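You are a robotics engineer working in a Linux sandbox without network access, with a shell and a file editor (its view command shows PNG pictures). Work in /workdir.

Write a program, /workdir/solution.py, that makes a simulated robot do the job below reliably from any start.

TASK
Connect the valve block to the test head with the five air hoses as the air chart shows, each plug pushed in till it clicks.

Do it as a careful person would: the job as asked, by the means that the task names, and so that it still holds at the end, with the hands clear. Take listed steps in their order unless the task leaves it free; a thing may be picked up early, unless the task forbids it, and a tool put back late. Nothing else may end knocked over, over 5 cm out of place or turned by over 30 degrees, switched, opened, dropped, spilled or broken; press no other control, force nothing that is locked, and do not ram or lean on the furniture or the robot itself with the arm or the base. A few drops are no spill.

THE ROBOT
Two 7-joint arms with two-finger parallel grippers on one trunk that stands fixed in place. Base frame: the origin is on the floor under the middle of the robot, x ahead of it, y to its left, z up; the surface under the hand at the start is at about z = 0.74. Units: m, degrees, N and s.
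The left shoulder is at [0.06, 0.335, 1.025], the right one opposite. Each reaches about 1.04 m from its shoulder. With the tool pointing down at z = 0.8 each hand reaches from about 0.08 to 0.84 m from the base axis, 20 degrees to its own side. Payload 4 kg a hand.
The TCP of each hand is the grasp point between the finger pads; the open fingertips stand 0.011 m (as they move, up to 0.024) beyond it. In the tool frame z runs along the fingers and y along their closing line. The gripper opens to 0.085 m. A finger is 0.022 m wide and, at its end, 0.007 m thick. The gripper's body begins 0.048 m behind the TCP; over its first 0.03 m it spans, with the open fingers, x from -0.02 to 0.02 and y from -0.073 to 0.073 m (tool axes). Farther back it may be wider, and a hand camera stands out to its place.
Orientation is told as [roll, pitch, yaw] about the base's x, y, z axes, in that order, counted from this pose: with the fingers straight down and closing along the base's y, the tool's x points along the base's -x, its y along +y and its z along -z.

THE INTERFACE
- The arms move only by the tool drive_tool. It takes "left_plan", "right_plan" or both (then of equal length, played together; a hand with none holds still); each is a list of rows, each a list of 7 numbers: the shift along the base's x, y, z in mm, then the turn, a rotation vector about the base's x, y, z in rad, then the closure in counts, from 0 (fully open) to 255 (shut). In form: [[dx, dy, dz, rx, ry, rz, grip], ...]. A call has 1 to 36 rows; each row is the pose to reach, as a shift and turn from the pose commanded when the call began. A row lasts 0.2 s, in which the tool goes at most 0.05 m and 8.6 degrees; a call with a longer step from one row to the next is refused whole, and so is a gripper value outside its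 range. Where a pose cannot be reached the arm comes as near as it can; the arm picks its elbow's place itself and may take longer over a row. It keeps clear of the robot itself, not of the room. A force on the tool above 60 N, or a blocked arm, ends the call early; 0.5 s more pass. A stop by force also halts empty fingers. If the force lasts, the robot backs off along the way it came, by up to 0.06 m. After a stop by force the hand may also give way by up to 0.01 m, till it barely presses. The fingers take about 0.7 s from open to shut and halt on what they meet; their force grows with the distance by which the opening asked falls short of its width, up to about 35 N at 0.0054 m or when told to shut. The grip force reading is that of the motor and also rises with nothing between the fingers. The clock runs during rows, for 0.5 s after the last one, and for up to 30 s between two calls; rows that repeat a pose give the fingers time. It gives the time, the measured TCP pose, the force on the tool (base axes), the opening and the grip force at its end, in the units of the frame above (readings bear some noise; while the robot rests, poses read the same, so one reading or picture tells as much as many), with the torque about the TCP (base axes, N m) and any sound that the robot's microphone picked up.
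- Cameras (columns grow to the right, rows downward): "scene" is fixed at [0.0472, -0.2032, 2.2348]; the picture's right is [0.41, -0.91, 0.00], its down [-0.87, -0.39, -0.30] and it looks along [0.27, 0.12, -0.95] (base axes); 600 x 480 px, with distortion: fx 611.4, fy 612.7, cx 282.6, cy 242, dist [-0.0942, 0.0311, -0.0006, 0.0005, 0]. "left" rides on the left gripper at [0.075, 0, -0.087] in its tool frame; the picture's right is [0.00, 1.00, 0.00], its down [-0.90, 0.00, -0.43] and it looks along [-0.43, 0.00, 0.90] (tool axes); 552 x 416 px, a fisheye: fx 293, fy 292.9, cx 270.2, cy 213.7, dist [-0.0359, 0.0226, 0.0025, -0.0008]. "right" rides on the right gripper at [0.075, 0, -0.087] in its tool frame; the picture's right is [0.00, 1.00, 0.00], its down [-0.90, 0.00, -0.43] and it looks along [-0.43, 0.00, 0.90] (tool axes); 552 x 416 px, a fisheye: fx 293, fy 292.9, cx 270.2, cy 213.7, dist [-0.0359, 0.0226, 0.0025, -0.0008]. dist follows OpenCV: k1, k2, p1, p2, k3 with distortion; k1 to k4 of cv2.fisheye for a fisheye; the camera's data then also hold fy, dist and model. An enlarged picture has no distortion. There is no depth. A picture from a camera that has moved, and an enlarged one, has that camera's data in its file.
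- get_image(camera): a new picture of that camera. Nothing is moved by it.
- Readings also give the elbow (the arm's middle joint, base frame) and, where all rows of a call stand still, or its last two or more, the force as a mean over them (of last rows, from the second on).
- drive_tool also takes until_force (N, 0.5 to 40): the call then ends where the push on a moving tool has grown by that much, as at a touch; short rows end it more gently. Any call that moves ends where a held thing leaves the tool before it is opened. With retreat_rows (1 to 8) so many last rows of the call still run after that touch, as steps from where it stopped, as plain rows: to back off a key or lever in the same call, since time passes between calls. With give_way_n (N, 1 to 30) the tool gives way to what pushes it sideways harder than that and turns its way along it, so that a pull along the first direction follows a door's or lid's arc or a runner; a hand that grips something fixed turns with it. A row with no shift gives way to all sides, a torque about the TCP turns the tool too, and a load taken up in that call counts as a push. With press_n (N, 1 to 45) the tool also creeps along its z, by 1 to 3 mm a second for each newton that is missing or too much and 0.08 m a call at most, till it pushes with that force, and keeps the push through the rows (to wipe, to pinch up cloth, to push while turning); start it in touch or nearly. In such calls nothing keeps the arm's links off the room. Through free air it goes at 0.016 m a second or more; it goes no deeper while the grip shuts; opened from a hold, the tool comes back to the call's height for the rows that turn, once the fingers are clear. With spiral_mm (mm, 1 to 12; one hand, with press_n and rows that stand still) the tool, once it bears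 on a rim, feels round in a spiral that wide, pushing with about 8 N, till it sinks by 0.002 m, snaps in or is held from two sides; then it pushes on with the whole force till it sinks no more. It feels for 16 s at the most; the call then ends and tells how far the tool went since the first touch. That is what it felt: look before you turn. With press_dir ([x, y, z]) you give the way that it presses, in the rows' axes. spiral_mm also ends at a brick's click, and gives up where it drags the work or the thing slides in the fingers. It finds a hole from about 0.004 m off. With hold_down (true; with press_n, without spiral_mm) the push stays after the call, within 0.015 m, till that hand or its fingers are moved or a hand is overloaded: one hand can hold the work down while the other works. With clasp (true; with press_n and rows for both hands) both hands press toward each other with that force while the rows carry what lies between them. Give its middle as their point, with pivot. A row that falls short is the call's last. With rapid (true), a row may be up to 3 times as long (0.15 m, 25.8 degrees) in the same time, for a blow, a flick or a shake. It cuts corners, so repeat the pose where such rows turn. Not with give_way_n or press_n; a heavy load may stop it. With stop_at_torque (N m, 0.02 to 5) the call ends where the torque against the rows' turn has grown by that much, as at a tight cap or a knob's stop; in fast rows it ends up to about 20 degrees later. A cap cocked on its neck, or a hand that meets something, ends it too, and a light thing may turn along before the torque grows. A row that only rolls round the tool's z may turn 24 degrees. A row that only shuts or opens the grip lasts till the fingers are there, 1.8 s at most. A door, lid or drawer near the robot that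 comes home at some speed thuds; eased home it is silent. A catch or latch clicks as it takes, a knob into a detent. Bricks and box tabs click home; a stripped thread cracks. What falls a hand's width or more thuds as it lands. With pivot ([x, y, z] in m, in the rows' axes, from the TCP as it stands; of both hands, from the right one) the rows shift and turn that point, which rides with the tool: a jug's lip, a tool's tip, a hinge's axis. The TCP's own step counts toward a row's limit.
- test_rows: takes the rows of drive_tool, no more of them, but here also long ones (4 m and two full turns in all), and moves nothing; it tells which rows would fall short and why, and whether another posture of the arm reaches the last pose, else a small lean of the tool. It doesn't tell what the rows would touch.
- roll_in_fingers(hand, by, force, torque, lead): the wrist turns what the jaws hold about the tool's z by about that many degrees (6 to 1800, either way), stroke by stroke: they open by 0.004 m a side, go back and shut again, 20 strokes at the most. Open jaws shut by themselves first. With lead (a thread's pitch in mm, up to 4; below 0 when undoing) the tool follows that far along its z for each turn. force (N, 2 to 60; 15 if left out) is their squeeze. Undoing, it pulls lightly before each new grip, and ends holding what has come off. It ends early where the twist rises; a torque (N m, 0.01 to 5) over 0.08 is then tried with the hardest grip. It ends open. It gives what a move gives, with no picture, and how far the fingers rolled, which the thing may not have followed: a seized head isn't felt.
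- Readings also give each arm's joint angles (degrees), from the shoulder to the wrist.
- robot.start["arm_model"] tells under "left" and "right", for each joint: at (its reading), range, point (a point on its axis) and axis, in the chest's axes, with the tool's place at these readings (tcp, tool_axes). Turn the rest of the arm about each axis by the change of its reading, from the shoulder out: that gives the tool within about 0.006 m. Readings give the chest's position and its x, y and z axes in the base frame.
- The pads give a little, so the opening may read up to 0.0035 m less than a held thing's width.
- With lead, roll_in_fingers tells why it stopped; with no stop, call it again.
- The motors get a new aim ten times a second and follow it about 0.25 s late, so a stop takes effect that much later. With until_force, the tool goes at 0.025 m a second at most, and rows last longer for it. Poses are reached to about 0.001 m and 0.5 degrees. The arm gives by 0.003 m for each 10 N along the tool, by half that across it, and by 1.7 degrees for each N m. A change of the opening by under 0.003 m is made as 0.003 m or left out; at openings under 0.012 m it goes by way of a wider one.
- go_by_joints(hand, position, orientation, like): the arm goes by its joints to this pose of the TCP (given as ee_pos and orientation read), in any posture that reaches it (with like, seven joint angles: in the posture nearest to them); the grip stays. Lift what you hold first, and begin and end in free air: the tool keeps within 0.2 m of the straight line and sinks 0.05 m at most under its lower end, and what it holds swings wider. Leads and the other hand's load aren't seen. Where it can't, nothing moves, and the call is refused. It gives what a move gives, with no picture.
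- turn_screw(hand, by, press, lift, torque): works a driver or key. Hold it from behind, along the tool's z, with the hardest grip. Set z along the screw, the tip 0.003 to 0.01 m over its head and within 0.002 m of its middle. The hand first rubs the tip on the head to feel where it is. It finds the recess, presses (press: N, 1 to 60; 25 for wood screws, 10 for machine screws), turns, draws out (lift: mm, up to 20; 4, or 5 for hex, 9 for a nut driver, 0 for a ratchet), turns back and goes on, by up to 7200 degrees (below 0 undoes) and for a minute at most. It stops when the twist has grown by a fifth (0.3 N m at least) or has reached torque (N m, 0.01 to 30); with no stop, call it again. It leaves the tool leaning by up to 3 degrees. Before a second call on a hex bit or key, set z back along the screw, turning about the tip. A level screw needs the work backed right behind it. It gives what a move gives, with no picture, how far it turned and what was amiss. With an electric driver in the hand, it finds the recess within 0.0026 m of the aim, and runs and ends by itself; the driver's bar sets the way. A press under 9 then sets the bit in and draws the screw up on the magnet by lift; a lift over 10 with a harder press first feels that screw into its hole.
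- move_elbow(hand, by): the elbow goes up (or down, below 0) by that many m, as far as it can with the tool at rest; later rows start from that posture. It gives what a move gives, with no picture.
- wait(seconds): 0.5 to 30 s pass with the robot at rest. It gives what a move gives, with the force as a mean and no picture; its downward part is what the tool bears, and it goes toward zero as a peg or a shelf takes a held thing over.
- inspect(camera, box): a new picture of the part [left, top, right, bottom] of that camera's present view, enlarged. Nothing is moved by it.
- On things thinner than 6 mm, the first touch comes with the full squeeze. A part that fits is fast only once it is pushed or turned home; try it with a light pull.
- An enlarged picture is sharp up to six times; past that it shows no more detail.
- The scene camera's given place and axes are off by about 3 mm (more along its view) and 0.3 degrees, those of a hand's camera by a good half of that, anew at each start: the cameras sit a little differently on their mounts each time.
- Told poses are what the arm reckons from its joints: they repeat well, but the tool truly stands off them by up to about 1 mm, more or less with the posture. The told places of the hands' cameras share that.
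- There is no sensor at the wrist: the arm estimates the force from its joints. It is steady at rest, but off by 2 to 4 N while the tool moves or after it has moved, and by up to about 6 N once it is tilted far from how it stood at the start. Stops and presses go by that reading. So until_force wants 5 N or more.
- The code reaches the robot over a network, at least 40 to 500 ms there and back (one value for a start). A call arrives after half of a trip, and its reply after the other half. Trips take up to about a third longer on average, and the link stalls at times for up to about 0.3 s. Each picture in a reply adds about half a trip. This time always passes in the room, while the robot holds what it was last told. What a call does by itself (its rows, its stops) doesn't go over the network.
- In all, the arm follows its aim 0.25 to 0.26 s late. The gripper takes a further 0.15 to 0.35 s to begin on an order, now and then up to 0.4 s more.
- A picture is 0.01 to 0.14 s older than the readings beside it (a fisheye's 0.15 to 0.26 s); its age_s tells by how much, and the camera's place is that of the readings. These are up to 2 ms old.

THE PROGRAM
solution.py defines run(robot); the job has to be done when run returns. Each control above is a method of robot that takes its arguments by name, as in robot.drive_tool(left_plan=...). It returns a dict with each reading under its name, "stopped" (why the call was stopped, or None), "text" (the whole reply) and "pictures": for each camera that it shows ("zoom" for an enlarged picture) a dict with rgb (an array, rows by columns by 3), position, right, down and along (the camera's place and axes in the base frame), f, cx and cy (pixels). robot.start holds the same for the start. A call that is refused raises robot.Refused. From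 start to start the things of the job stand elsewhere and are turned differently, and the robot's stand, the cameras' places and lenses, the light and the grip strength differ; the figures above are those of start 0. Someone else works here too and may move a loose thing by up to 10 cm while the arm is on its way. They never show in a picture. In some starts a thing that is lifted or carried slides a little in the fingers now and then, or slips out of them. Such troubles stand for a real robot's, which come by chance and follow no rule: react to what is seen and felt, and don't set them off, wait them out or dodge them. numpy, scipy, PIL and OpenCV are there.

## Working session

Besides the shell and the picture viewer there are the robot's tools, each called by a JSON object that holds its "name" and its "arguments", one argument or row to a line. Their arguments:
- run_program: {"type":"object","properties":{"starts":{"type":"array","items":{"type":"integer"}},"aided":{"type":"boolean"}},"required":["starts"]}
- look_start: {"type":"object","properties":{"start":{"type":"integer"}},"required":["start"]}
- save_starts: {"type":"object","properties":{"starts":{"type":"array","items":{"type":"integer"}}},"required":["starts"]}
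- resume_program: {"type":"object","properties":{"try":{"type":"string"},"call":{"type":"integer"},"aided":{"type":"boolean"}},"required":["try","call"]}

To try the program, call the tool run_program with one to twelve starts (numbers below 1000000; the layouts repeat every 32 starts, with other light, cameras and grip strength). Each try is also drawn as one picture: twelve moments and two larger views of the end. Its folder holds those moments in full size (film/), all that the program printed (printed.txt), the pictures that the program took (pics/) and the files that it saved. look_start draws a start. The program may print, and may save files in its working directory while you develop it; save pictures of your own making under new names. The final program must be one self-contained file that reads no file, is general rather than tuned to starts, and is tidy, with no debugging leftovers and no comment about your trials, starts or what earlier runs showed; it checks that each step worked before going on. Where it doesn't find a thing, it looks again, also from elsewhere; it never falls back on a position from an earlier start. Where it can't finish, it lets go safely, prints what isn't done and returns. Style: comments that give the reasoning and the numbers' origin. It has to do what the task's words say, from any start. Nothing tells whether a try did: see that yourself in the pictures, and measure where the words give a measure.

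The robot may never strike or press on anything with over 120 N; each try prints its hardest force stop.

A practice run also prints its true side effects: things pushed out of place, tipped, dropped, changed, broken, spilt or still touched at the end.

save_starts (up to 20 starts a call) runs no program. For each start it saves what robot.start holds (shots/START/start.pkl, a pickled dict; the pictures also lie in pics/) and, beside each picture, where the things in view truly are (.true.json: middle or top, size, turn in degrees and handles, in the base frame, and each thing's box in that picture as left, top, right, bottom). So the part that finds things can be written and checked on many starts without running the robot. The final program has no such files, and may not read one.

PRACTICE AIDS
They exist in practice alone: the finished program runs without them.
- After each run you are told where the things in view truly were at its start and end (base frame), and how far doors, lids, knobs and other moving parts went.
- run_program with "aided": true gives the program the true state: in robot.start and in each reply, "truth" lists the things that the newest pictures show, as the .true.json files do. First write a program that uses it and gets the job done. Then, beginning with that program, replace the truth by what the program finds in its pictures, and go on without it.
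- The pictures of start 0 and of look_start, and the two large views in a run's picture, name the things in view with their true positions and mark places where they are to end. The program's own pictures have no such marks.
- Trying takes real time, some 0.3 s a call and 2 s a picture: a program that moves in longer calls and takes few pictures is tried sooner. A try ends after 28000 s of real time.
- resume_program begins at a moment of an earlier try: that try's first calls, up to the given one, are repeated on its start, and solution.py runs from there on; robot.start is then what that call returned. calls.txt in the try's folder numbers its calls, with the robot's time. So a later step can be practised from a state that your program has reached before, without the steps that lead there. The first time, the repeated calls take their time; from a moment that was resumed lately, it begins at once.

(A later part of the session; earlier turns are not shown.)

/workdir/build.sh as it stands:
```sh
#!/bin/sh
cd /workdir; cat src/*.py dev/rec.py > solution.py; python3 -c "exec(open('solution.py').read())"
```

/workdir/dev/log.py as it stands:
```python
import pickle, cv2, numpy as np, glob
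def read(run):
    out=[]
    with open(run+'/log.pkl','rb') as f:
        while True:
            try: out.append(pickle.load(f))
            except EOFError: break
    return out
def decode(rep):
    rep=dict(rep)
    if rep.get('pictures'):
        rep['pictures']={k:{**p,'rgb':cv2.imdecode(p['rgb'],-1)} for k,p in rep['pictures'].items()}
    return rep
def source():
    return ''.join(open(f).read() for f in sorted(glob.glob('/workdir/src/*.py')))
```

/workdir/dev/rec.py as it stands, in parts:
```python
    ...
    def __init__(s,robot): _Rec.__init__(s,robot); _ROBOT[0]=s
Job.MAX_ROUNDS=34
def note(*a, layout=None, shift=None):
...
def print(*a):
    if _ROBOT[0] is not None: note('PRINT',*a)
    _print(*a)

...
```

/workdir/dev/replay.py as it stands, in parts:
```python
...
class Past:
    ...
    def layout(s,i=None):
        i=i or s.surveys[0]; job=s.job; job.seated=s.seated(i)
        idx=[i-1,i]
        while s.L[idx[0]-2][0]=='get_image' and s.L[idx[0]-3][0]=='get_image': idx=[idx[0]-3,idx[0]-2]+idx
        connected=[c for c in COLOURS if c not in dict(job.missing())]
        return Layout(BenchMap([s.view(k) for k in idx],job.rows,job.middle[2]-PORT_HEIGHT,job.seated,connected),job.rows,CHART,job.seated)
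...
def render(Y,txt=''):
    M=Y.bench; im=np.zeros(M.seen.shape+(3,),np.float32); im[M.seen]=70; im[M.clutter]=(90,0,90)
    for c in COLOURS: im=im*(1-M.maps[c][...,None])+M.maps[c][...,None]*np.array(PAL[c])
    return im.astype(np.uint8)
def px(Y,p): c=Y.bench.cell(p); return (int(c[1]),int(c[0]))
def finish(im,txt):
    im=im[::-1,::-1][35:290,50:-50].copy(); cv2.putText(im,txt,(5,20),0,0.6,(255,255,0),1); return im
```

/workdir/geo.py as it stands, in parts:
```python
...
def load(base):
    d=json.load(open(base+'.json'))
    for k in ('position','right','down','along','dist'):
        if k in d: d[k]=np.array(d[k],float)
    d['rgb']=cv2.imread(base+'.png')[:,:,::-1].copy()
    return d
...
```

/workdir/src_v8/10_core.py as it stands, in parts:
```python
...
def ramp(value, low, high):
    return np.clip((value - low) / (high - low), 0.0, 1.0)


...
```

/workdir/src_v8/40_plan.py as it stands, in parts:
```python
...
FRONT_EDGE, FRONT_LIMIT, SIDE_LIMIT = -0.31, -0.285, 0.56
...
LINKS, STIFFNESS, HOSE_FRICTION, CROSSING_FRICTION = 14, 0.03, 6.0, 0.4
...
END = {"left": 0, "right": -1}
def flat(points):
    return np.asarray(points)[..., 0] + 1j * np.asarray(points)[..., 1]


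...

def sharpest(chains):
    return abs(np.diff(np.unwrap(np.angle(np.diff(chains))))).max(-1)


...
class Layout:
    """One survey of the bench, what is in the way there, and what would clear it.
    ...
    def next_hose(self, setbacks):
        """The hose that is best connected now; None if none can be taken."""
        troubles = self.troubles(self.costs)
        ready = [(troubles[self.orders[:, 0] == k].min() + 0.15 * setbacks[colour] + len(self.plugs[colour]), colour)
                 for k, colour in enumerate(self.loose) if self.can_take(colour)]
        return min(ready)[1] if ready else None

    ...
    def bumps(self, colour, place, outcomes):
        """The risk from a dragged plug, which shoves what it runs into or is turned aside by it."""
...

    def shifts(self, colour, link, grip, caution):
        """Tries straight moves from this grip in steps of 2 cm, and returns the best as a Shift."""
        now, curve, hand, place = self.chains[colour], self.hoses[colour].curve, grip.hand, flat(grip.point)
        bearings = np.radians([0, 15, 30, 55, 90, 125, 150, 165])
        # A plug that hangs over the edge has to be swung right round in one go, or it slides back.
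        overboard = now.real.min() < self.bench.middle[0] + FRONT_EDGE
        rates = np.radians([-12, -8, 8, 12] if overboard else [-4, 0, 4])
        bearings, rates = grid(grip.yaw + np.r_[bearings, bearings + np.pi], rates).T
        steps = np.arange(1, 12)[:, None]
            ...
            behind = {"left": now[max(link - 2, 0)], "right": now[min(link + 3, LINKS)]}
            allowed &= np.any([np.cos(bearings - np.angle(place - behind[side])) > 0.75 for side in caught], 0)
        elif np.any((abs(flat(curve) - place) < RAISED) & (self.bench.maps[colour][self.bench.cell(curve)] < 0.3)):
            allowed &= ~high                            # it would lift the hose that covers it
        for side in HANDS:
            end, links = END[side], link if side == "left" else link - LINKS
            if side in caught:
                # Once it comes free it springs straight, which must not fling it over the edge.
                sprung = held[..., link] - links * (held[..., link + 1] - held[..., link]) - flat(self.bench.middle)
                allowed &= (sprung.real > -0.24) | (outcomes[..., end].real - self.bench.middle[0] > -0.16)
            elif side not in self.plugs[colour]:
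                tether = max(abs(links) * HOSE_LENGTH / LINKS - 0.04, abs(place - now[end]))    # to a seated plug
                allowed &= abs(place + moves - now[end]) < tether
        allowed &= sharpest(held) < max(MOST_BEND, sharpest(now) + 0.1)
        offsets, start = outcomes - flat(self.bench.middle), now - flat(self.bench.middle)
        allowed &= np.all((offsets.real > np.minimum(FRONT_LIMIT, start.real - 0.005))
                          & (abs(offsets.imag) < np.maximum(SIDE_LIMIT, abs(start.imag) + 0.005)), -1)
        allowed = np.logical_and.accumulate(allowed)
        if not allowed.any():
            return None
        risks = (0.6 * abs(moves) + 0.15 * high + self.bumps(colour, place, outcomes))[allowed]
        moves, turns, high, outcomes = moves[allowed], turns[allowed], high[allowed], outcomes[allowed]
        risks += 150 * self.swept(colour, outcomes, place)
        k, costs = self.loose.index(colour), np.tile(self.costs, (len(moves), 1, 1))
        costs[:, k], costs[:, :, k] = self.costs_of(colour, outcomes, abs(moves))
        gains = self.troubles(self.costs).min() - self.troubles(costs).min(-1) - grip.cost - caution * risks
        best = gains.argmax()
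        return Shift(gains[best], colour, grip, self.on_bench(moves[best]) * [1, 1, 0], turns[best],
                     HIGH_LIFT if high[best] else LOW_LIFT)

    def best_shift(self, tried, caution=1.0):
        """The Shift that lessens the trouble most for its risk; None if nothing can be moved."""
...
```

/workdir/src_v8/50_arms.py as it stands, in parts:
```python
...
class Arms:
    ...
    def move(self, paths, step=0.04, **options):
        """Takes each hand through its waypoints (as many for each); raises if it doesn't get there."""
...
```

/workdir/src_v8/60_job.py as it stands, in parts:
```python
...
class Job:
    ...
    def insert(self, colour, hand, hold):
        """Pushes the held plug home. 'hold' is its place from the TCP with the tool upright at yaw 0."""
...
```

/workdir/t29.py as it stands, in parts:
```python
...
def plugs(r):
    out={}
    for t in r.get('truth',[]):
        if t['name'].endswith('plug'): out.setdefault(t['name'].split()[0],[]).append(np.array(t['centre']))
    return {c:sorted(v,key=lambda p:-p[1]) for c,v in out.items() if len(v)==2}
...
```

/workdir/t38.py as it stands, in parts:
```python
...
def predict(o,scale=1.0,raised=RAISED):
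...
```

```bash
cd /workdir && python - <<'E'
import sys; sys.path.insert(0,'dev')
from log import *
L=read('runs/049_start29'); print(L[22][1])
E
cat > solution.py <<'E'
import numpy as np
def run(robot):
    def show(tag,r):
        print(tag,r['time'],r['right_ee_pos'],r['right_orientation'][2],' | '.join('%s %s y%s t%s'%(t['name'][0],t['centre'],t.get('yaw'),t.get('tilt')) for t in r.get('truth',[]) if t['name'].split()[0] in('green',) and 'plug' in t['name']))
    r=robot.drive_tool(right_plan=[[0,0,12.5,0,0,0,255],[0,0,25,0,0,0,255]],until_force=8); show('up',r)
    for k in range(10):
        r=robot.drive_tool(right_plan=[[-37/10,-71/10,0,0,0,np.radians(-1.6),255]],until_force=8); show('go',r)
E
```

```text
{'right_plan': [[0.0, 0.0, 12.500000000000068, 0.0, 0.0, 0.0, 255], [0.0, 0.0, 25.00000000000002, 0.0, 0.0, 0.0, 255], [-7.348725124347255, -14.21253809306372, 25.00000000000002, 1.0843430991705833e-19, -5.421715495852917e-20, -0.05585053606381866, 255], [-14.697450248694565, -28.42507618612744, 25.00000000000002, 1.0847660331316355e-19, 2.169532066263271e-19, -0.11170107212763712, 255], [-22.04617537304182, -42.63761427919113, 25.00000000000002, 2.1709428729320656e-19, 1.0854714364660328e-19, -0.16755160819145573, 255], [-29.39490049738913, -56.850152372254854, 25.00000000000002, 0.0, 0.0, -0.22340214425527405, 255], [-36.743625621736385, -71.06269046531857, 25.00000000000002, 1.0877330482175455e-19, 0.0, -0.2792526803190926, 255], [-36.743625621736385, -71.06269046531857, 25.00000000000002, 1.0877330482175455e-19, 0.0, -0.2792526803190926, 255]], 'until_force': 8}
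```

{"name": "resume_program", "arguments": {
  "try": "runs/049_start29",
  "call": 21,
  "aided": true
}}

```text
start 29: the program ran to its end; ended at 43 s after 11 calls; force stops 0; side effects: ah green hose is still touched; picture: runs/051_start29/film.png
truly, at the start (base frame, m): blue air hose middle [0.342, -0.018, 0.744]; blue hose plug middle [0.346, 0.267, 0.748], turned 179.0 degrees; blue hose plug middle [0.338, -0.303, 0.748], turned -1.0 degrees; red air hose middle [0.402, -0.179, 0.744]; red hose plug middle [0.367, 0.104, 0.748], turned -173.0 degrees; red hose plug middle [0.438, -0.462, 0.748], turned 7.0 degrees; green air hose middle [0.465, 0.016, 0.746]; green hose plug middle [0.47, 0.296, 0.748], turned 169.0 degrees; green hose plug middle [0.54, -0.253, 0.748], turned 26.0 degrees; yellow air hose middle [0.561, -0.096, 0.744]; yellow hose plug middle [0.54, 0.188, 0.748], turned -176.0 degrees; yellow hose plug middle [0.582, -0.381, 0.748], turned 4.0 degrees; white air hose middle [0.522, -0.164, 0.744]; white hose plug middle [0.49, 0.117, 0.748], turned -166.0 degrees; white hose plug middle [0.532, -0.449, 0.748], turned 5.0 degrees
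truly, at the end (base frame, m): blue air hose middle [0.335, -0.021, 0.744]; blue hose plug middle [0.309, 0.262, 0.748], turned -169.0 degrees; blue hose plug middle [0.337, -0.306, 0.748], turned 0.0 degrees; red air hose middle [0.402, -0.179, 0.744]; red hose plug middle [0.367, 0.104, 0.748], turned -173.0 degrees; red hose plug middle [0.438, -0.462, 0.748], turned 7.0 degrees; green air hose middle [0.415, -0.055, 0.754]; green hose plug middle [0.34, 0.219, 0.749], turned 21.0 degrees; green hose plug middle [0.483, -0.329, 0.75], turned -140.0 degrees; yellow air hose middle [0.561, -0.096, 0.744]; yellow hose plug middle [0.54, 0.188, 0.748], turned -176.0 degrees; yellow hose plug middle [0.582, -0.381, 0.748], turned 4.0 degrees; white air hose middle [0.519, -0.164, 0.744]; white hose plug middle [0.489, 0.118, 0.748], turned -170.0 degrees; white hose plug middle [0.529, -0.449, 0.748], turned 3.0 degrees
up 33.2 [0.4906, -0.1412, 0.7903] -62.2 g [0.469, 0.296, 0.748] y169.0 t90 | g [0.54, -0.251, 0.75] y1.0 t74
go 34.2 [0.4874, -0.1482, 0.7893] -63.8 g [0.468, 0.292, 0.748] y171.0 t90 | g [0.541, -0.255, 0.75] y5.0 t74
go 35.1 [0.4831, -0.1554, 0.7892] -65.6 g [0.466, 0.286, 0.748] y173.0 t90 | g [0.537, -0.263, 0.75] y7.0 t75
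go 36.1 [0.4794, -0.162, 0.7892] -66.9 g [0.466, 0.28, 0.748] y174.0 t90 | g [0.536, -0.268, 0.75] y10.0 t74
go 37.1 [0.4756, -0.1696, 0.7895] -68.7 g [0.464, 0.272, 0.748] y175.0 t90 | g [0.535, -0.274, 0.751] y3.0 t75
go 38.0 [0.4717, -0.176, 0.7892] -70.5 g [0.45, 0.267, 0.748] y-180.0 t90 | g [0.535, -0.277, 0.751] y1.0 t75
go 39.0 [0.4677, -0.1837, 0.7895] -71.8 g [0.383, 0.25, 0.748] y-161.0 t90 | g [0.535, -0.282, 0.752] y-14.0 t75
go 40.0 [0.4652, -0.1903, 0.7902] -73.5 g [0.362, 0.242, 0.749] y-176.0 t92 | g [0.527, -0.293, 0.754] y-93.0 t78
go 40.9 [0.4609, -0.1975, 0.7891] -75.4 g [0.319, 0.223, 0.749] y31.0 t92 | g [0.518, -0.303, 0.755] y-127.0 t82
go 41.9 [0.4573, -0.2052, 0.7896] -76.6 g [0.338, 0.224, 0.749] y21.0 t92 | g [0.487, -0.322, 0.75] y-141.0 t77
go 42.9 [0.4538, -0.2119, 0.7894] -78.4 g [0.34, 0.219, 0.749] y21.0 t92 | g [0.483, -0.329, 0.75] y-141.0 t77
```

```bash
cd /workdir && cat > t39.py <<'E'
from t38 import *
R=[]
for o in D:
    p,s,link=predict(o); now=o['a']
    s0=now[link]+(np.arange(LINKS+1)-link)*(now[link+1]-now[link])
    mid=pickle.load(open(o['d']+'/setup.pkl','rb'))[2] if os.path.exists(o['d']+'/setup.pkl') else None
    if mid is None:
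        try: Past(o['d']); mid=pickle.load(open(o['d']+'/setup.pkl','rb'))[2]
        except Exception as e: continue
    x=mid['left'][0][0]
    for e in (0,-1):
        arm=abs(np.arange(LINKS+1)[e]-link-0.5)*0.0395
        if arm<0.1: continue
        R.append((abs(s0[e]-now[e]),abs(s[e]-p[e]),now[e].real-x,s0[e].real-x,p[e].real-x,s[e].real-x,o['b'][e].real-x,arm,o['d'][5:],o['i'],o['c'],abs(o['by']),np.degrees(o['turn']),o['o']*1000))
pickle.dump(R,open('/tmp/R.pkl','wb'))
print(len(R))
for r in sorted(R,key=lambda r:min(r[3],r[5])):
    if min(r[3],r[5])<-0.2 and (r[3]<r[2]-0.04 or r[5]<r[4]-0.04): print('slack0 %.2f slack1 %.2f | now %.2f spr0 %.2f | pred %.2f spr1 %.2f real %.2f arm %.2f %s %d %s by %.2f turn %.0f o%.0f'%r)
E
python t39.py 2>&1 | tail -70
```

```text
204
slack0 0.45 slack1 0.60 | now -0.02 spr0 -0.47 | pred -0.02 spr1 -0.61 real -0.02 arm 0.45 026_start36 5 red by 0.14 turn 28 o17
slack0 0.24 slack1 0.30 | now -0.25 spr0 -0.46 | pred -0.25 spr1 -0.51 real -0.28 arm 0.45 041_start107 28 blue by 0.04 turn -8 o17
slack0 0.38 slack1 0.35 | now -0.11 spr0 -0.48 | pred -0.12 spr1 -0.46 real -0.12 arm 0.45 018_start10 80 green by 0.02 turn -4 o17
slack0 0.25 slack1 0.24 | now -0.25 spr0 -0.46 | pred -0.25 spr1 -0.45 real -0.26 arm 0.53 020_start11 41 blue by 0.02 turn 0 o17
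slack0 0.43 slack1 0.43 | now -0.02 spr0 -0.45 | pred -0.02 spr1 -0.45 real -0.02 arm 0.41 044_start113 9 white by 0.02 turn -4 o17
slack0 0.19 slack1 0.16 | now -0.25 spr0 -0.43 | pred -0.25 spr1 -0.40 real -0.32 arm 0.45 031_start43 30 blue by 0.02 turn 4 o17
slack0 0.09 slack1 0.21 | now -0.32 spr0 -0.39 | pred -0.30 spr1 -0.09 real -0.32 arm 0.53 031_start43 41 blue by 0.06 turn 36 o17
slack0 0.14 slack1 0.11 | now -0.26 spr0 -0.39 | pred -0.26 spr1 -0.36 real -0.28 arm 0.45 034_start75 30 blue by 0.02 turn 4 o17
slack0 0.23 slack1 0.13 | now -0.19 spr0 -0.38 | pred -0.23 spr1 -0.36 real -0.26 arm 0.38 032_start49 46 blue by 0.20 turn 40 o17
slack0 0.29 slack1 0.22 | now -0.10 spr0 -0.38 | pred -0.09 spr1 -0.31 real -0.08 arm 0.41 018_start10 69 green by 0.08 turn 16 o17
slack0 0.04 slack1 0.20 | now -0.19 spr0 -0.23 | pred -0.18 spr1 -0.36 real -0.18 arm 0.53 020_start16 19 green by 0.06 turn 12 o24
slack0 0.16 slack1 0.14 | now -0.19 spr0 -0.33 | pred -0.20 spr1 -0.34 real -0.21 arm 0.30 042_start113 43 blue by 0.14 turn 28 o17
slack0 0.17 slack1 0.06 | now -0.16 spr0 -0.33 | pred -0.19 spr1 -0.24 real -0.17 arm 0.26 023_start36 29 red by 0.06 turn 12 o17
slack0 0.02 slack1 0.20 | now -0.01 spr0 -0.03 | pred -0.12 spr1 -0.32 real -0.08 arm 0.30 034_start79 28 yellow by 0.18 turn 36 o17
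slack0 0.17 slack1 0.15 | now -0.15 spr0 -0.31 | pred -0.15 spr1 -0.30 real -0.16 arm 0.49 018_start7 17 white by 0.02 turn -4 o17
slack0 0.17 slack1 0.12 | now -0.15 spr0 -0.31 | pred -0.15 spr1 -0.27 real -0.17 arm 0.49 031_start39 17 white by 0.04 turn -8 o17
slack0 0.00 slack1 0.20 | now -0.02 spr0 -0.02 | pred -0.10 spr1 -0.30 real -0.04 arm 0.30 018_start10 17 green by 0.16 turn 32 o17
slack0 0.05 slack1 0.17 | now -0.09 spr0 -0.14 | pred -0.12 spr1 -0.29 real -0.13 arm 0.41 034_start64 28 red by 0.12 turn 24 o17
slack0 0.02 slack1 0.06 | now -0.22 spr0 -0.24 | pred -0.22 spr1 -0.28 real -0.21 arm 0.41 045_start128 41 green by 0.04 turn 0 o17
slack0 0.12 slack1 0.08 | now -0.15 spr0 -0.27 | pred -0.15 spr1 -0.23 real -0.17 arm 0.45 036_start103 17 white by 0.04 turn -8 o17
slack0 0.12 slack1 0.09 | now -0.20 spr0 -0.09 | pred -0.18 spr1 -0.27 real -0.15 arm 0.45 041_start112 28 green by 0.08 turn 16 o17
slack0 0.00 slack1 0.05 | now -0.22 spr0 -0.22 | pred -0.22 spr1 -0.27 real -0.22 arm 0.41 041_start109 17 red by 0.02 turn -4 o17
slack0 0.15 slack1 0.06 | now -0.11 spr0 -0.26 | pred -0.12 spr1 -0.18 real -0.23 arm 0.45 049_start29 17 green by 0.08 turn -16 o17
slack0 0.11 slack1 0.07 | now -0.15 spr0 -0.26 | pred -0.15 spr1 -0.22 real -0.15 arm 0.45 045_start135 17 white by 0.04 turn -8 o17
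slack0 0.01 slack1 0.22 | now -0.03 spr0 -0.04 | pred -0.03 spr1 -0.25 real -0.05 arm 0.53 042_start139 27 white by 0.08 turn 16 o24
slack0 0.01 slack1 0.09 | now -0.16 spr0 -0.17 | pred -0.16 spr1 -0.25 real -0.17 arm 0.30 032_start49 57 yellow by 0.04 turn 8 o17
slack0 0.01 slack1 0.18 | now -0.07 spr0 -0.08 | pred -0.07 spr1 -0.25 real -0.07 arm 0.53 032_start51 64 red by 0.06 turn -12 o24
slack0 0.00 slack1 0.20 | now -0.03 spr0 -0.03 | pred -0.05 spr1 -0.25 real -0.05 arm 0.49 018_start7 39 green by 0.14 turn -28 o17
slack0 0.03 slack1 0.13 | now -0.09 spr0 -0.12 | pred -0.11 spr1 -0.24 real -0.12 arm 0.41 036_start96 28 red by 0.12 turn 24 o17
slack0 0.06 slack1 0.10 | now -0.14 spr0 -0.08 | pred -0.14 spr1 -0.23 real -0.13 arm 0.45 032_start48 61 yellow by 0.06 turn -12 o17
slack0 0.05 slack1 0.05 | now -0.18 spr0 -0.23 | pred -0.19 spr1 -0.13 real -0.20 arm 0.53 032_start48 28 yellow by 0.06 turn -12 o24
slack0 0.01 slack1 0.20 | now -0.05 spr0 -0.06 | pred -0.02 spr1 -0.22 real -0.04 arm 0.49 028_start37 28 green by 0.12 turn -24 o17
slack0 0.17 slack1 0.03 | now -0.03 spr0 -0.20 | pred -0.01 spr1 -0.04 real -0.02 arm 0.34 032_start32 61 white by 0.16 turn 32 o17
```

```bash
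cd /workdir && python - <<'E'
p='src/40_plan.py'
s=open(p).read()
s=s.replace('''def sharpest(chains):''','''def sprung(chains, link):
    """The chains lying straight on from that link."""
    return chains[..., [link]] + (np.arange(LINKS + 1) - link) * np.diff(chains)[..., [link]]


def sharpest(chains):''')
s=s.replace('''    def shifts(self, colour, link, grip, caution):''','''    def springs(self, colour, link, held, hands):
        """The risk that these plugs roll, so that a bowed hose springs straight toward the bench's edge.

        It may go over, or knock a hose off that lies there.
        """
        chains = np.concatenate([np.broadcast_to(self.chains[colour], held[:1].shape), held]) - self.bench.middle[0]
        lying, straight = (c.real[..., [END[hand] for hand in hands]] for c in (chains, sprung(chains, link)))
        # A hose's own wiggles make for 4 cm of seeming bow.
        risk = ramp(lying - straight, 0.04, 0.12) * ramp(straight, FRONT_EDGE + 0.14, FRONT_EDGE + 0.05)
        return 0.6 * np.maximum.accumulate(risk.max(-1, initial=0.0))[1:]

    def shifts(self, colour, link, grip, caution):''')
s=s.replace('''                sprung = held[..., link] - links * (held[..., link + 1] - held[..., link]) - flat(self.bench.middle)
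                allowed &= (sprung.real > -0.24) | (outcomes[..., end].real - self.bench.middle[0] > -0.16)
''','''                allowed &= ((sprung(held, link)[..., end].real - self.bench.middle[0] > -0.24)
                            | (outcomes[..., end].real - self.bench.middle[0] > -0.16))
''')
s=s.replace('''        risks = (0.6 * abs(moves) + 0.15 * high + self.bumps(colour, place, outcomes))[allowed]
''','''        risks = (0.6 * abs(moves) + 0.15 * high + self.bumps(colour, place, outcomes)
                 + self.springs(colour, link, held, self.plugs[colour].keys() - caught))[allowed]
''')
open(p,'w').write(s)
E
cat > t40.py <<'E'
import sys; sys.path.insert(0,'dev')
from replay import *
def txt(x): return 'None' if x is None else '%s %s g%.2f at %s yaw %.0f by %s turn %.0f o%.0f'%(x.colour,x.grip.hand,x.gain,x.grip.point[:2].round(3),np.degrees(x.grip.yaw),x.move[:2].round(3),np.degrees(x.turn),1000*x.grip.opening)
ims=[]
orig=Layout.springs
for a in sys.argv[1:]:
    d,i=a.split(':'); P=Past('runs/'+d); Y=P.layout(int(i))
    Layout.springs=lambda s,*a:0.0
    old=Y.best_shift(defaultdict(list)); Layout.springs=orig
    new=Y.best_shift(defaultdict(list))
    print(a,Y.next_hose(Counter()),'\n  ',txt(old),'\n  ',txt(new))
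    im=render(Y)
    for s,col in ((old,(0,0,255)),(new,(255,0,255))):
        if s: cv2.arrowedLine(im,px(Y,s.grip.point),px(Y,s.grip.point+s.move),col,2)
    ims.append(finish(im,a))
while len(ims)%2: ims.append(ims[0]*0)
cv2.imwrite('view/m.png',np.vstack([np.hstack(ims[k:k+2]) for k in range(0,len(ims),2)]))
E
python t40.py 049_start29:17 041_start107:28 031_start43:30 034_start75:30 045_start135:17 034_start79:28 034_start64:28 032_start49:46 042_start113:43 041_start112:28
```

```text
049_start29:17 blue 
   green right g1.78 at [ 0.49  -0.141] yaw -62 by [-0.037 -0.071] turn -16 o17 
   green left g1.60 at [0.44  0.087] yaw 83 by [-0.02   0.139] turn 0 o17
041_start107:28 yellow 
   blue left g0.68 at [ 0.447 -0.027] yaw 42 by [-0.005  0.04 ] turn -8 o17 
   blue right g0.15 at [ 0.33  -0.237] yaw -102 by [ 0.068 -0.073] turn 0 o17
031_start43:30 yellow 
   blue left g0.69 at [ 0.451 -0.025] yaw 47 by [0.005 0.019] turn 4 o17 
   blue right g0.30 at [ 0.334 -0.252] yaw -103 by [ 0.066 -0.075] turn 0 o17
034_start75:30 yellow 
   blue left g0.62 at [ 0.458 -0.023] yaw 52 by [0.003 0.02 ] turn 4 o17 
   blue right g0.21 at [ 0.322 -0.463] yaw 270 by [ 0.03  -0.052] turn -12 o24
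045_start135:17 blue 
   white right g1.12 at [ 0.552 -0.113] yaw -67 by [-0.021 -0.034] turn -8 o17 
   white left g1.09 at [0.477 0.295] yaw 94 by [ 0.033 -0.094] turn 20 o17
034_start79:28 blue 
   yellow left g0.85 at [ 0.472 -0.02 ] yaw 72 by [-0.039  0.176] turn 36 o17 
   yellow left g0.85 at [ 0.472 -0.02 ] yaw 72 by [-0.039  0.176] turn 36 o17
034_start64:28 yellow 
   red right g0.65 at [ 0.363 -0.038] yaw -99 by [ 0.012 -0.119] turn 24 o17 
   red right g0.63 at [ 0.336 -0.191] yaw 255 by [-0.056 -0.021] turn -12 o24
032_start49:46 red 
   blue left g0.44 at [ 0.455 -0.123] yaw 31 by [-0.171 -0.103] turn 40 o17 
   blue right g0.01 at [ 0.337 -0.329] yaw -95 by [-0.014 -0.159] turn -32 o17
042_start113:43 red 
   blue left g0.36 at [ 0.415 -0.17 ] yaw 42 by [-0.136  0.032] turn 28 o17 
   blue right g-0.00 at [ 0.343 -0.332] yaw -95 by [-0.015 -0.179] turn -36 o17
041_start112:28 red 
   green right g0.76 at [ 0.569 -0.317] yaw -83 by [-0.059 -0.054] turn 16 o17 
   green right g0.75 at [ 0.569 -0.317] yaw -83 by [-0.074 -0.067] turn 0 o17
```

View /workdir/view/m.png

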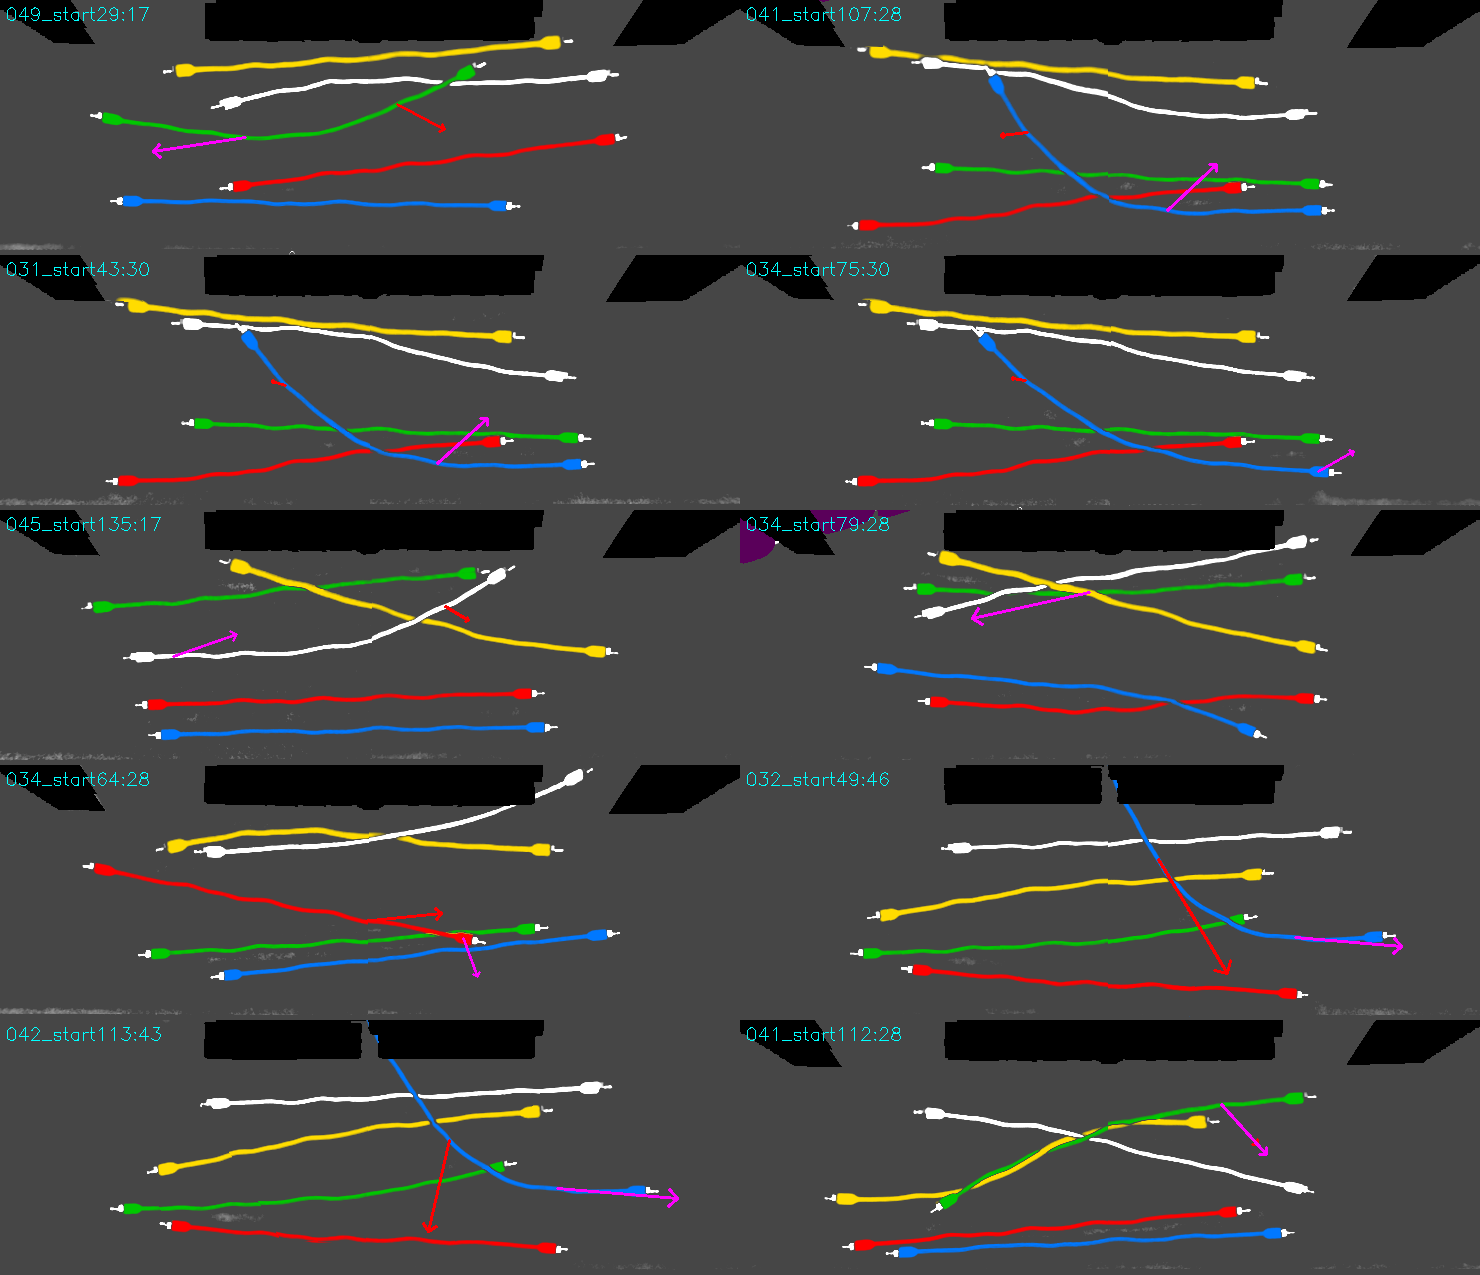

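```bash
cd /workdir && ./build.sh && sed -i 's/^Job.MAX_ROUNDS=34/Job.MAX_ROUNDS=40/' dev/rec.py && ./build.sh
```

```text
(no output)
```

{"name": "run_program", "arguments": {
  "starts": [61,93,171,203,145,177,167,160],
  "aided": true
}}

```text
start 61: the program ran to its end; ended at 486 s after 209 calls; force stops 0; side effects: none; picture: runs/052_start61/film.png
truly, at the start (base frame, m): blue air hose middle [0.342, -0.018, 0.744]; blue hose plug middle [0.346, 0.267, 0.748], turned 179.0 degrees; blue hose plug middle [0.338, -0.303, 0.748], turned -1.0 degrees; red air hose middle [0.402, -0.179, 0.744]; red hose plug middle [0.367, 0.104, 0.748], turned -173.0 degrees; red hose plug middle [0.438, -0.462, 0.748], turned 7.0 degrees; green air hose middle [0.465, 0.016, 0.746]; green hose plug middle [0.47, 0.296, 0.748], turned 169.0 degrees; green hose plug middle [0.54, -0.253, 0.748], turned 26.0 degrees; yellow air hose middle [0.561, -0.096, 0.744]; yellow hose plug middle [0.54, 0.188, 0.748], turned -176.0 degrees; yellow hose plug middle [0.582, -0.381, 0.748], turned 4.0 degrees; white air hose middle [0.522, -0.164, 0.744]; white hose plug middle [0.49, 0.117, 0.748], turned -166.0 degrees; white hose plug middle [0.532, -0.449, 0.748], turned 5.0 degrees
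truly, at the end (base frame, m): blue air hose middle [0.428, -0.061, 0.77]; blue hose plug middle [0.57, 0.03, 0.792], turned 90.0 degrees; blue hose plug middle [0.57, -0.158, 0.792], turned 90.0 degrees; red air hose middle [0.438, -0.044, 0.775]; red hose plug middle [0.57, 0.102, 0.792], turned 90.0 degrees; red hose plug middle [0.57, -0.194, 0.792], turned 90.0 degrees; green air hose middle [0.429, -0.132, 0.77]; green hose plug middle [0.57, -0.042, 0.792], turned -90.0 degrees; green hose plug middle [0.57, -0.23, 0.792], turned -89.0 degrees; yellow air hose middle [0.446, -0.1, 0.769]; yellow hose plug middle [0.57, 0.066, 0.792], turned 90.0 degrees; yellow hose plug middle [0.57, -0.266, 0.792], turned 90.0 degrees; white air hose middle [0.441, -0.153, 0.764]; white hose plug middle [0.57, -0.006, 0.792], turned 90.0 degrees; white hose plug middle [0.57, -0.302, 0.792], turned 90.0 degrees; air chart middle [0.823, 0.196, 0.873], turned -78.0 degrees
All five hoses are connected as the chart shows.
cpu 43.5

start 93: the program ran to its end; ended at 372 s after 181 calls; force stops 0; side effects: none; picture: runs/052_start93/film.png
truly, at the start (base frame, m): blue air hose middle [0.342, -0.018, 0.744]; blue hose plug middle [0.346, 0.267, 0.748], turned 179.0 degrees; blue hose plug middle [0.338, -0.303, 0.748], turned -1.0 degrees; red air hose middle [0.402, -0.179, 0.744]; red hose plug middle [0.367, 0.104, 0.748], turned -173.0 degrees; red hose plug middle [0.438, -0.462, 0.748], turned 7.0 degrees; green air hose middle [0.465, 0.016, 0.746]; green hose plug middle [0.47, 0.296, 0.748], turned 169.0 degrees; green hose plug middle [0.54, -0.253, 0.748], turned 26.0 degrees; yellow air hose middle [0.561, -0.096, 0.744]; yellow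 hose plug middle [0.54, 0.188, 0.748], turned -176.0 degrees; yellow hose plug middle [0.582, -0.381, 0.748], turned 4.0 degrees; white air hose middle [0.522, -0.164, 0.744]; white hose plug middle [0.49, 0.117, 0.748], turned -166.0 degrees; white hose plug middle [0.532, -0.449, 0.748], turned 5.0 degrees
truly, at the end (base frame, m): blue air hose middle [0.433, -0.062, 0.771]; blue hose plug middle [0.57, 0.03, 0.792], turned 89.0 degrees; blue hose plug middle [0.57, -0.158, 0.792], turned 90.0 degrees; red air hose middle [0.438, -0.049, 0.77]; red hose plug middle [0.57, 0.102, 0.792], turned 90.0 degrees; red hose plug middle [0.57, -0.194, 0.792], turned 90.0 degrees; green air hose middle [0.429, -0.133, 0.77]; green hose plug middle [0.57, -0.042, 0.792], turned -90.0 degrees; green hose plug middle [0.57, -0.23, 0.792], turned -90.0 degrees; yellow air hose middle [0.447, -0.1, 0.765]; yellow hose plug middle [0.57, 0.066, 0.792], turned 90.0 degrees; yellow hose plug middle [0.57, -0.266, 0.792], turned 90.0 degrees; white air hose middle [0.44, -0.153, 0.766]; white hose plug middle [0.57, -0.006, 0.792], turned 90.0 degrees; white hose plug middle [0.57, -0.302, 0.792], turned 90.0 degrees; air chart middle [0.823, 0.196, 0.873], turned -78.0 degrees
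All five hoses are connected as the chart shows.
cpu 36.1

start 171: the program ran to its end; ended at 420 s after 195 calls; force stops 0; side effects: none; picture: runs/052_start171/film.png
truly, at the start (base frame, m): blue air hose middle [0.372, -0.19, 0.746]; blue hose plug middle [0.526, 0.027, 0.749], turned 122.0 degrees; blue hose plug middle [0.333, -0.462, 0.748], turned 1.0 degrees; red air hose middle [0.337, -0.061, 0.744]; red hose plug middle [0.309, 0.222, 0.748], turned -180.0 degrees; red hose plug middle [0.367, -0.345, 0.748], turned 4.0 degrees; green air hose middle [0.384, -0.174, 0.744]; green hose plug middle [0.395, 0.111, 0.748], turned 178.0 degrees; green hose plug middle [0.372, -0.459, 0.748], turned -2.0 degrees; yellow air hose middle [0.545, -0.077, 0.744]; yellow hose plug middle [0.571, 0.207, 0.748], turned 175.0 degrees; yellow hose plug middle [0.523, -0.361, 0.748], turned -4.0 degrees; white air hose middle [0.524, -0.174, 0.744]; white hose plug middle [0.549, 0.11, 0.748], turned 176.0 degrees; white hose plug middle [0.499, -0.458, 0.748], turned -4.0 degrees
truly, at the end (base frame, m): blue air hose middle [0.428, -0.113, 0.767]; blue hose plug middle [0.57, -0.02, 0.792], turned 90.0 degrees; blue hose plug middle [0.57, -0.208, 0.792], turned 91.0 degrees; red air hose middle [0.438, -0.094, 0.775]; red hose plug middle [0.57, 0.052, 0.792], turned 90.0 degrees; red hose plug middle [0.57, -0.244, 0.792], turned 90.0 degrees; green air hose middle [0.428, -0.185, 0.769]; green hose plug middle [0.57, -0.092, 0.792], turned 90.0 degrees; green hose plug middle [0.57, -0.28, 0.792], turned 90.0 degrees; yellow air hose middle [0.447, -0.15, 0.764]; yellow hose plug middle [0.57, 0.016, 0.791], turned 90.0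 degrees; yellow hose plug middle [0.57, -0.316, 0.792], turned 90.0 degrees; white air hose middle [0.44, -0.204, 0.766]; white hose plug middle [0.57, -0.056, 0.792], turned 90.0 degrees; white hose plug middle [0.57, -0.352, 0.792], turned 90.0 degrees; air chart middle [0.795, 0.203, 0.873], turned -71.0 degrees
All five hoses are connected as the chart shows.
cpu 34.1

start 203: the program ran to its end; ended at 513 s after 230 calls; force stops 0; side effects: none; picture: runs/052_start203/film.png
truly, at the start (base frame, m): blue air hose middle [0.372, -0.19, 0.746]; blue hose plug middle [0.526, 0.027, 0.749], turned 122.0 degrees; blue hose plug middle [0.333, -0.462, 0.748], turned 1.0 degrees; red air hose middle [0.337, -0.061, 0.744]; red hose plug middle [0.309, 0.222, 0.748], turned -180.0 degrees; red hose plug middle [0.367, -0.345, 0.748], turned 4.0 degrees; green air hose middle [0.384, -0.174, 0.744]; green hose plug middle [0.395, 0.111, 0.748], turned 178.0 degrees; green hose plug middle [0.372, -0.459, 0.748], turned -2.0 degrees; yellow air hose middle [0.545, -0.077, 0.744]; yellow hose plug middle [0.571, 0.207, 0.748], turned 175.0 degrees; yellow hose plug middle [0.523, -0.361, 0.748], turned -4.0 degrees; white air hose middle [0.524, -0.174, 0.744]; white hose plug middle [0.549, 0.11, 0.748], turned 176.0 degrees; white hose plug middle [0.499, -0.458, 0.748], turned -4.0 degrees
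truly, at the end (base frame, m): blue air hose middle [0.428, -0.112, 0.767]; blue hose plug middle [0.57, -0.02, 0.792], turned 90.0 degrees; blue hose plug middle [0.57, -0.208, 0.792], turned 90.0 degrees; red air hose middle [0.439, -0.095, 0.773]; red hose plug middle [0.57, 0.052, 0.792], turned 90.0 degrees; red hose plug middle [0.57, -0.244, 0.792], turned 90.0 degrees; green air hose middle [0.429, -0.186, 0.766]; green hose plug middle [0.57, -0.092, 0.792], turned 90.0 degrees; green hose plug middle [0.57, -0.28, 0.792], turned 90.0 degrees; yellow air hose middle [0.447, -0.15, 0.765]; yellow hose plug middle [0.57, 0.016, 0.792], turned 90.0 degrees; yellow hose plug middle [0.57, -0.316, 0.792], turned 90.0 degrees; white air hose middle [0.44, -0.204, 0.765]; white hose plug middle [0.57, -0.056, 0.792], turned 90.0 degrees; white hose plug middle [0.57, -0.352, 0.792], turned 90.0 degrees; air chart middle [0.795, 0.203, 0.873], turned -71.0 degrees
Trying again: stopped in row 2 (right hand): the force on the tool changed by as much as was asked; the commanded pose now lies on the row's line, as far along as the tool got
Trying again: the blue plug has shifted too far in the left hand
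All five hoses are connected as the chart shows.
cpu 50.7

start 145: the program ran to its end; ended at 776 s after 346 calls; force stops 0; side effects: none; picture: runs/052_start145/film.png
truly, at the start (base frame, m): blue air hose middle [0.417, -0.196, 0.749]; blue hose plug middle [0.627, -0.033, 0.748], turned 110.0 degrees; blue hose plug middle [0.342, -0.445, 0.748], turned 8.0 degrees; red air hose middle [0.269, -0.041, 0.744]; red hose plug middle [0.29, 0.243, 0.748], turned 175.0 degrees; red hose plug middle [0.254, -0.326, 0.748], turned -4.0 degrees; green air hose middle [0.33, 0.033, 0.744]; green hose plug middle [0.315, 0.318, 0.748], turned -178.0 degrees; green hose plug middle [0.364, -0.249, 0.748], turned 12.0 degrees; yellow air hose middle [0.418, 0.037, 0.744]; yellow hose plug middle [0.367, 0.317, 0.748], turned -170.0 degrees; yellow hose plug middle [0.468, -0.244, 0.748], turned 10.0 degrees; white air hose middle [0.483, -0.103, 0.744]; white hose plug middle [0.471, 0.182, 0.748], turned -178.0 degrees; white hose plug middle [0.495, -0.388, 0.748], turned 2.0 degrees
truly, at the end (base frame, m): blue air hose middle [0.38, -0.03, 0.768]; blue hose plug middle [0.52, 0.08, 0.792], turned -87.0 degrees; blue hose plug middle [0.52, -0.108, 0.792], turned -91.0 degrees; red air hose middle [0.471, 0.024, 0.8]; red hose plug middle [0.52, 0.152, 0.792], turned 90.0 degrees; red hose plug middle [0.52, -0.144, 0.792], turned 90.0 degrees; green air hose middle [0.378, -0.082, 0.769]; green hose plug middle [0.52, 0.008, 0.792], turned 90.0 degrees; green hose plug middle [0.52, -0.18, 0.792], turned 90.0 degrees; yellow air hose middle [0.396, -0.05, 0.766]; yellow hose plug middle [0.52, 0.116, 0.792], turned 90.0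 degrees; yellow hose plug middle [0.52, -0.215, 0.792], turned 88.0 degrees; white air hose middle [0.404, -0.071, 0.769]; white hose plug middle [0.52, 0.045, 0.792], turned 88.0 degrees; white hose plug middle [0.52, -0.251, 0.792], turned 89.0 degrees
Trying again: stopped in row 3 (left hand): the held thing left the tool; the commanded pose is now the measured one
Trying again: the right fingers shut on 0.0 mm
Trying again: none of the loose hoses can be gripped
Trying again: the blue plug didn't click in
All five hoses are connected as the chart shows.
cpu 69.8

start 177: the program ran to its end; ended at 602 s after 270 calls; force stops 0; side effects: none; picture: runs/052_start177/film.png
truly, at the start (base frame, m): blue air hose middle [0.417, -0.196, 0.749]; blue hose plug middle [0.627, -0.033, 0.748], turned 110.0 degrees; blue hose plug middle [0.342, -0.445, 0.748], turned 8.0 degrees; red air hose middle [0.269, -0.041, 0.744]; red hose plug middle [0.29, 0.243, 0.748], turned 175.0 degrees; red hose plug middle [0.254, -0.326, 0.748], turned -4.0 degrees; green air hose middle [0.33, 0.033, 0.744]; green hose plug middle [0.315, 0.318, 0.748], turned -178.0 degrees; green hose plug middle [0.364, -0.249, 0.748], turned 12.0 degrees; yellow air hose middle [0.418, 0.037, 0.744]; yellow hose plug middle [0.367, 0.317, 0.748], turned -170.0 degrees; yellow hose plug middle [0.468, -0.244, 0.748], turned 10.0 degrees; white air hose middle [0.483, -0.103, 0.744]; white hose plug middle [0.471, 0.182, 0.748], turned -178.0 degrees; white hose plug middle [0.495, -0.388, 0.748], turned 2.0 degrees; air chart middle [0.764, 0.323, 0.873], turned -103.0 degrees
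truly, at the end (base frame, m): blue air hose middle [0.379, -0.031, 0.768]; blue hose plug middle [0.52, 0.08, 0.792], turned 90.0 degrees; blue hose plug middle [0.52, -0.108, 0.792], turned 90.0 degrees; red air hose middle [0.395, -0.014, 0.766]; red hose plug middle [0.52, 0.152, 0.792], turned 90.0 degrees; red hose plug middle [0.52, -0.144, 0.792], turned 90.0 degrees; green air hose middle [0.378, -0.086, 0.771]; green hose plug middle [0.52, 0.008, 0.792], turned 90.0 degrees; green hose plug middle [0.52, -0.18, 0.792], turned 90.0 degrees; yellow air hose middle [0.398, -0.058, 0.771]; yellow hose plug middle [0.52, 0.116, 0.792], turned -90.0 degrees; yellow hose plug middle [0.52, -0.216, 0.792], turned -90.0 degrees; white air hose middle [0.398, -0.078, 0.766]; white hose plug middle [0.52, 0.044, 0.792], turned 89.0 degrees; white hose plug middle [0.52, -0.252, 0.792], turned 89.0 degrees
Trying again: the right fingers shut on 0.0 mm
Trying again: the right fingers shut on 0.0 mm
All five hoses are connected as the chart shows.
cpu 78.0

start 167: the program ran to its end; ended at 467 s after 219 calls; force stops 0; side effects: none; picture: runs/052_start167/film.png
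truly, at the start (base frame, m): blue air hose middle [0.366, 0.025, 0.744]; blue hose plug middle [0.361, 0.31, 0.748], turned -179.0 degrees; blue hose plug middle [0.371, -0.26, 0.748], turned 1.0 degrees; red air hose middle [0.413, 0.044, 0.744]; red hose plug middle [0.405, 0.329, 0.748], turned -178.0 degrees; red hose plug middle [0.421, -0.241, 0.748], turned 2.0 degrees; green air hose middle [0.577, 0.126, 0.744]; green hose plug middle [0.551, 0.41, 0.748], turned -175.0 degrees; green hose plug middle [0.601, -0.158, 0.748], turned 5.0 degrees; yellow air hose middle [0.538, -0.07, 0.745]; yellow hose plug middle [0.613, 0.205, 0.748], turned 162.0 degrees; yellow hose plug middle [0.484, -0.349, 0.748], turned -5.0 degrees; white air hose middle [0.507, 0.066, 0.745]; white hose plug middle [0.476, 0.347, 0.748], turned -177.0 degrees; white hose plug middle [0.6, -0.198, 0.748], turned 32.0 degrees; air chart middle [0.832, 0.234, 0.873], turned -88.0 degrees
truly, at the end (base frame, m): blue air hose middle [0.478, 0.039, 0.77]; blue hose plug middle [0.62, 0.13, 0.792], turned 90.0 degrees; blue hose plug middle [0.62, -0.058, 0.792], turned 90.0 degrees; red air hose middle [0.489, 0.055, 0.769]; red hose plug middle [0.62, 0.202, 0.792], turned 90.0 degrees; red hose plug middle [0.62, -0.094, 0.792], turned 90.0 degrees; green air hose middle [0.479, -0.034, 0.767]; green hose plug middle [0.62, 0.058, 0.792], turned 90.0 degrees; green hose plug middle [0.62, -0.13, 0.792], turned 90.0 degrees; yellow air hose middle [0.497, -0.002, 0.769]; yellow hose plug middle [0.62, 0.166, 0.792], turned -90.0 degrees; yellow hose plug middle [0.62, -0.166, 0.792], turned -90.0 degrees; white air hose middle [0.491, -0.05, 0.764]; white hose plug middle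 [0.62, 0.094, 0.792], turned 90.0 degrees; white hose plug middle [0.62, -0.202, 0.792], turned 90.0 degrees; air chart middle [0.832, 0.234, 0.873], turned -88.0 degrees
Trying again: the ports could not be measured
All five hoses are connected as the chart shows.
cpu 40.3

start 160: the program ran to its end; ended at 1146 s after 563 calls; force stops 0; side effects: none; picture: runs/052_start160/film.png
truly, at the start (base frame, m): blue air hose middle [0.312, -0.117, 0.744]; blue hose plug middle [0.282, 0.167, 0.748], turned -174.0 degrees; blue hose plug middle [0.343, -0.4, 0.748], turned 6.0 degrees; red air hose middle [0.388, 0.078, 0.744]; red hose plug middle [0.441, 0.358, 0.748], turned 169.0 degrees; red hose plug middle [0.334, -0.202, 0.749], turned -11.0 degrees; green air hose middle [0.332, -0.01, 0.744]; green hose plug middle [0.313, 0.274, 0.748], turned -176.0 degrees; green hose plug middle [0.351, -0.294, 0.748], turned 4.0 degrees; yellow air hose middle [0.487, 0.019, 0.744]; yellow hose plug middle [0.484, 0.303, 0.748], turned -173.0 degrees; yellow hose plug middle [0.483, -0.265, 0.748], turned 1.0 degrees; white air hose middle [0.479, -0.084, 0.746]; white hose plug middle [0.431, 0.197, 0.749], turned 15.0 degrees; white hose plug middle [0.503, -0.367, 0.749], turned 178.0 degrees; air chart middle [0.78, 0.261, 0.873], turned -86.0 degrees
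truly, at the end (base frame, m): blue air hose middle [0.379, -0.015, 0.767]; blue hose plug middle [0.52, 0.08, 0.792], turned 90.0 degrees; blue hose plug middle [0.52, -0.108, 0.792], turned 90.0 degrees; red air hose middle [0.39, 0.005, 0.764]; red hose plug middle [0.52, 0.152, 0.792], turned 90.0 degrees; red hose plug middle [0.52, -0.144, 0.792], turned 90.0 degrees; green air hose middle [0.349, -0.187, 0.747]; green hose plug middle [0.284, 0.091, 0.748], turned -166.0 degrees; green hose plug middle [0.427, -0.46, 0.748], turned 19.0 degrees; yellow air hose middle [0.398, -0.051, 0.765]; yellow hose plug middle [0.52, 0.116, 0.792], turned 90.0 degrees; yellow hose plug middle [0.52, -0.216, 0.792], turned 90.0 degrees; white air hose middle [0.379, -0.143, 0.747]; white hose plug middle [0.287, 0.127, 0.748], turned -159.0 degrees; white hose plug middle [0.484, -0.408, 0.748], turned 26.0 degrees
Trying again: the right fingers shut on 12.7 mm
Trying again: the right fingers shut on 12.5 mm
Trying again: the right fingers shut on 11.2 mm
Trying again: stopped in row 5 (left hand): the force on the tool changed by as much as was asked; the commanded pose now lies on the row's line, as far along as the tool got
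Trying again: the left fingers shut on 11.2 mm
Trying again: the left fingers shut on 11.2 mm
Trying again: the left fingers shut on 11.2 mm
Trying again: the left fingers shut on 11.2 mm
Trying again: the left fingers shut on 11.2 mm
Trying again: the left fingers shut on 11.2 mm
Trying again: the left fingers shut on 11.2 mm
Trying again: the left fingers shut on 11.2 mm
Trying again: the left fingers shut on 11.2 mm
Trying again: the left fingers shut on 11.2 mm
Trying again: the left fingers shut on 11.2 mm
Trying again: the left fingers shut on 11.2 mm
Trying again: the left fingers shut on 11.2 mm
Trying again: the left fingers shut on 11.2 mm
Trying again: the left fingers shut on 12.5 mm
Trying again: the left fingers shut on 11.2 mm
Trying again: the left fingers shut on 11.2 mm
Trying again: the left fingers shut on 11.5 mm
Trying again: the left fingers shut on 11.2 mm
Trying again: the left fingers shut on 11.2 mm
Trying again: the left fingers shut on 11.2 mm
Not done: the white hose's left plug, the white hose's right plug, the green hose's left plug, the green hose's right plug
cpu 115.2
```

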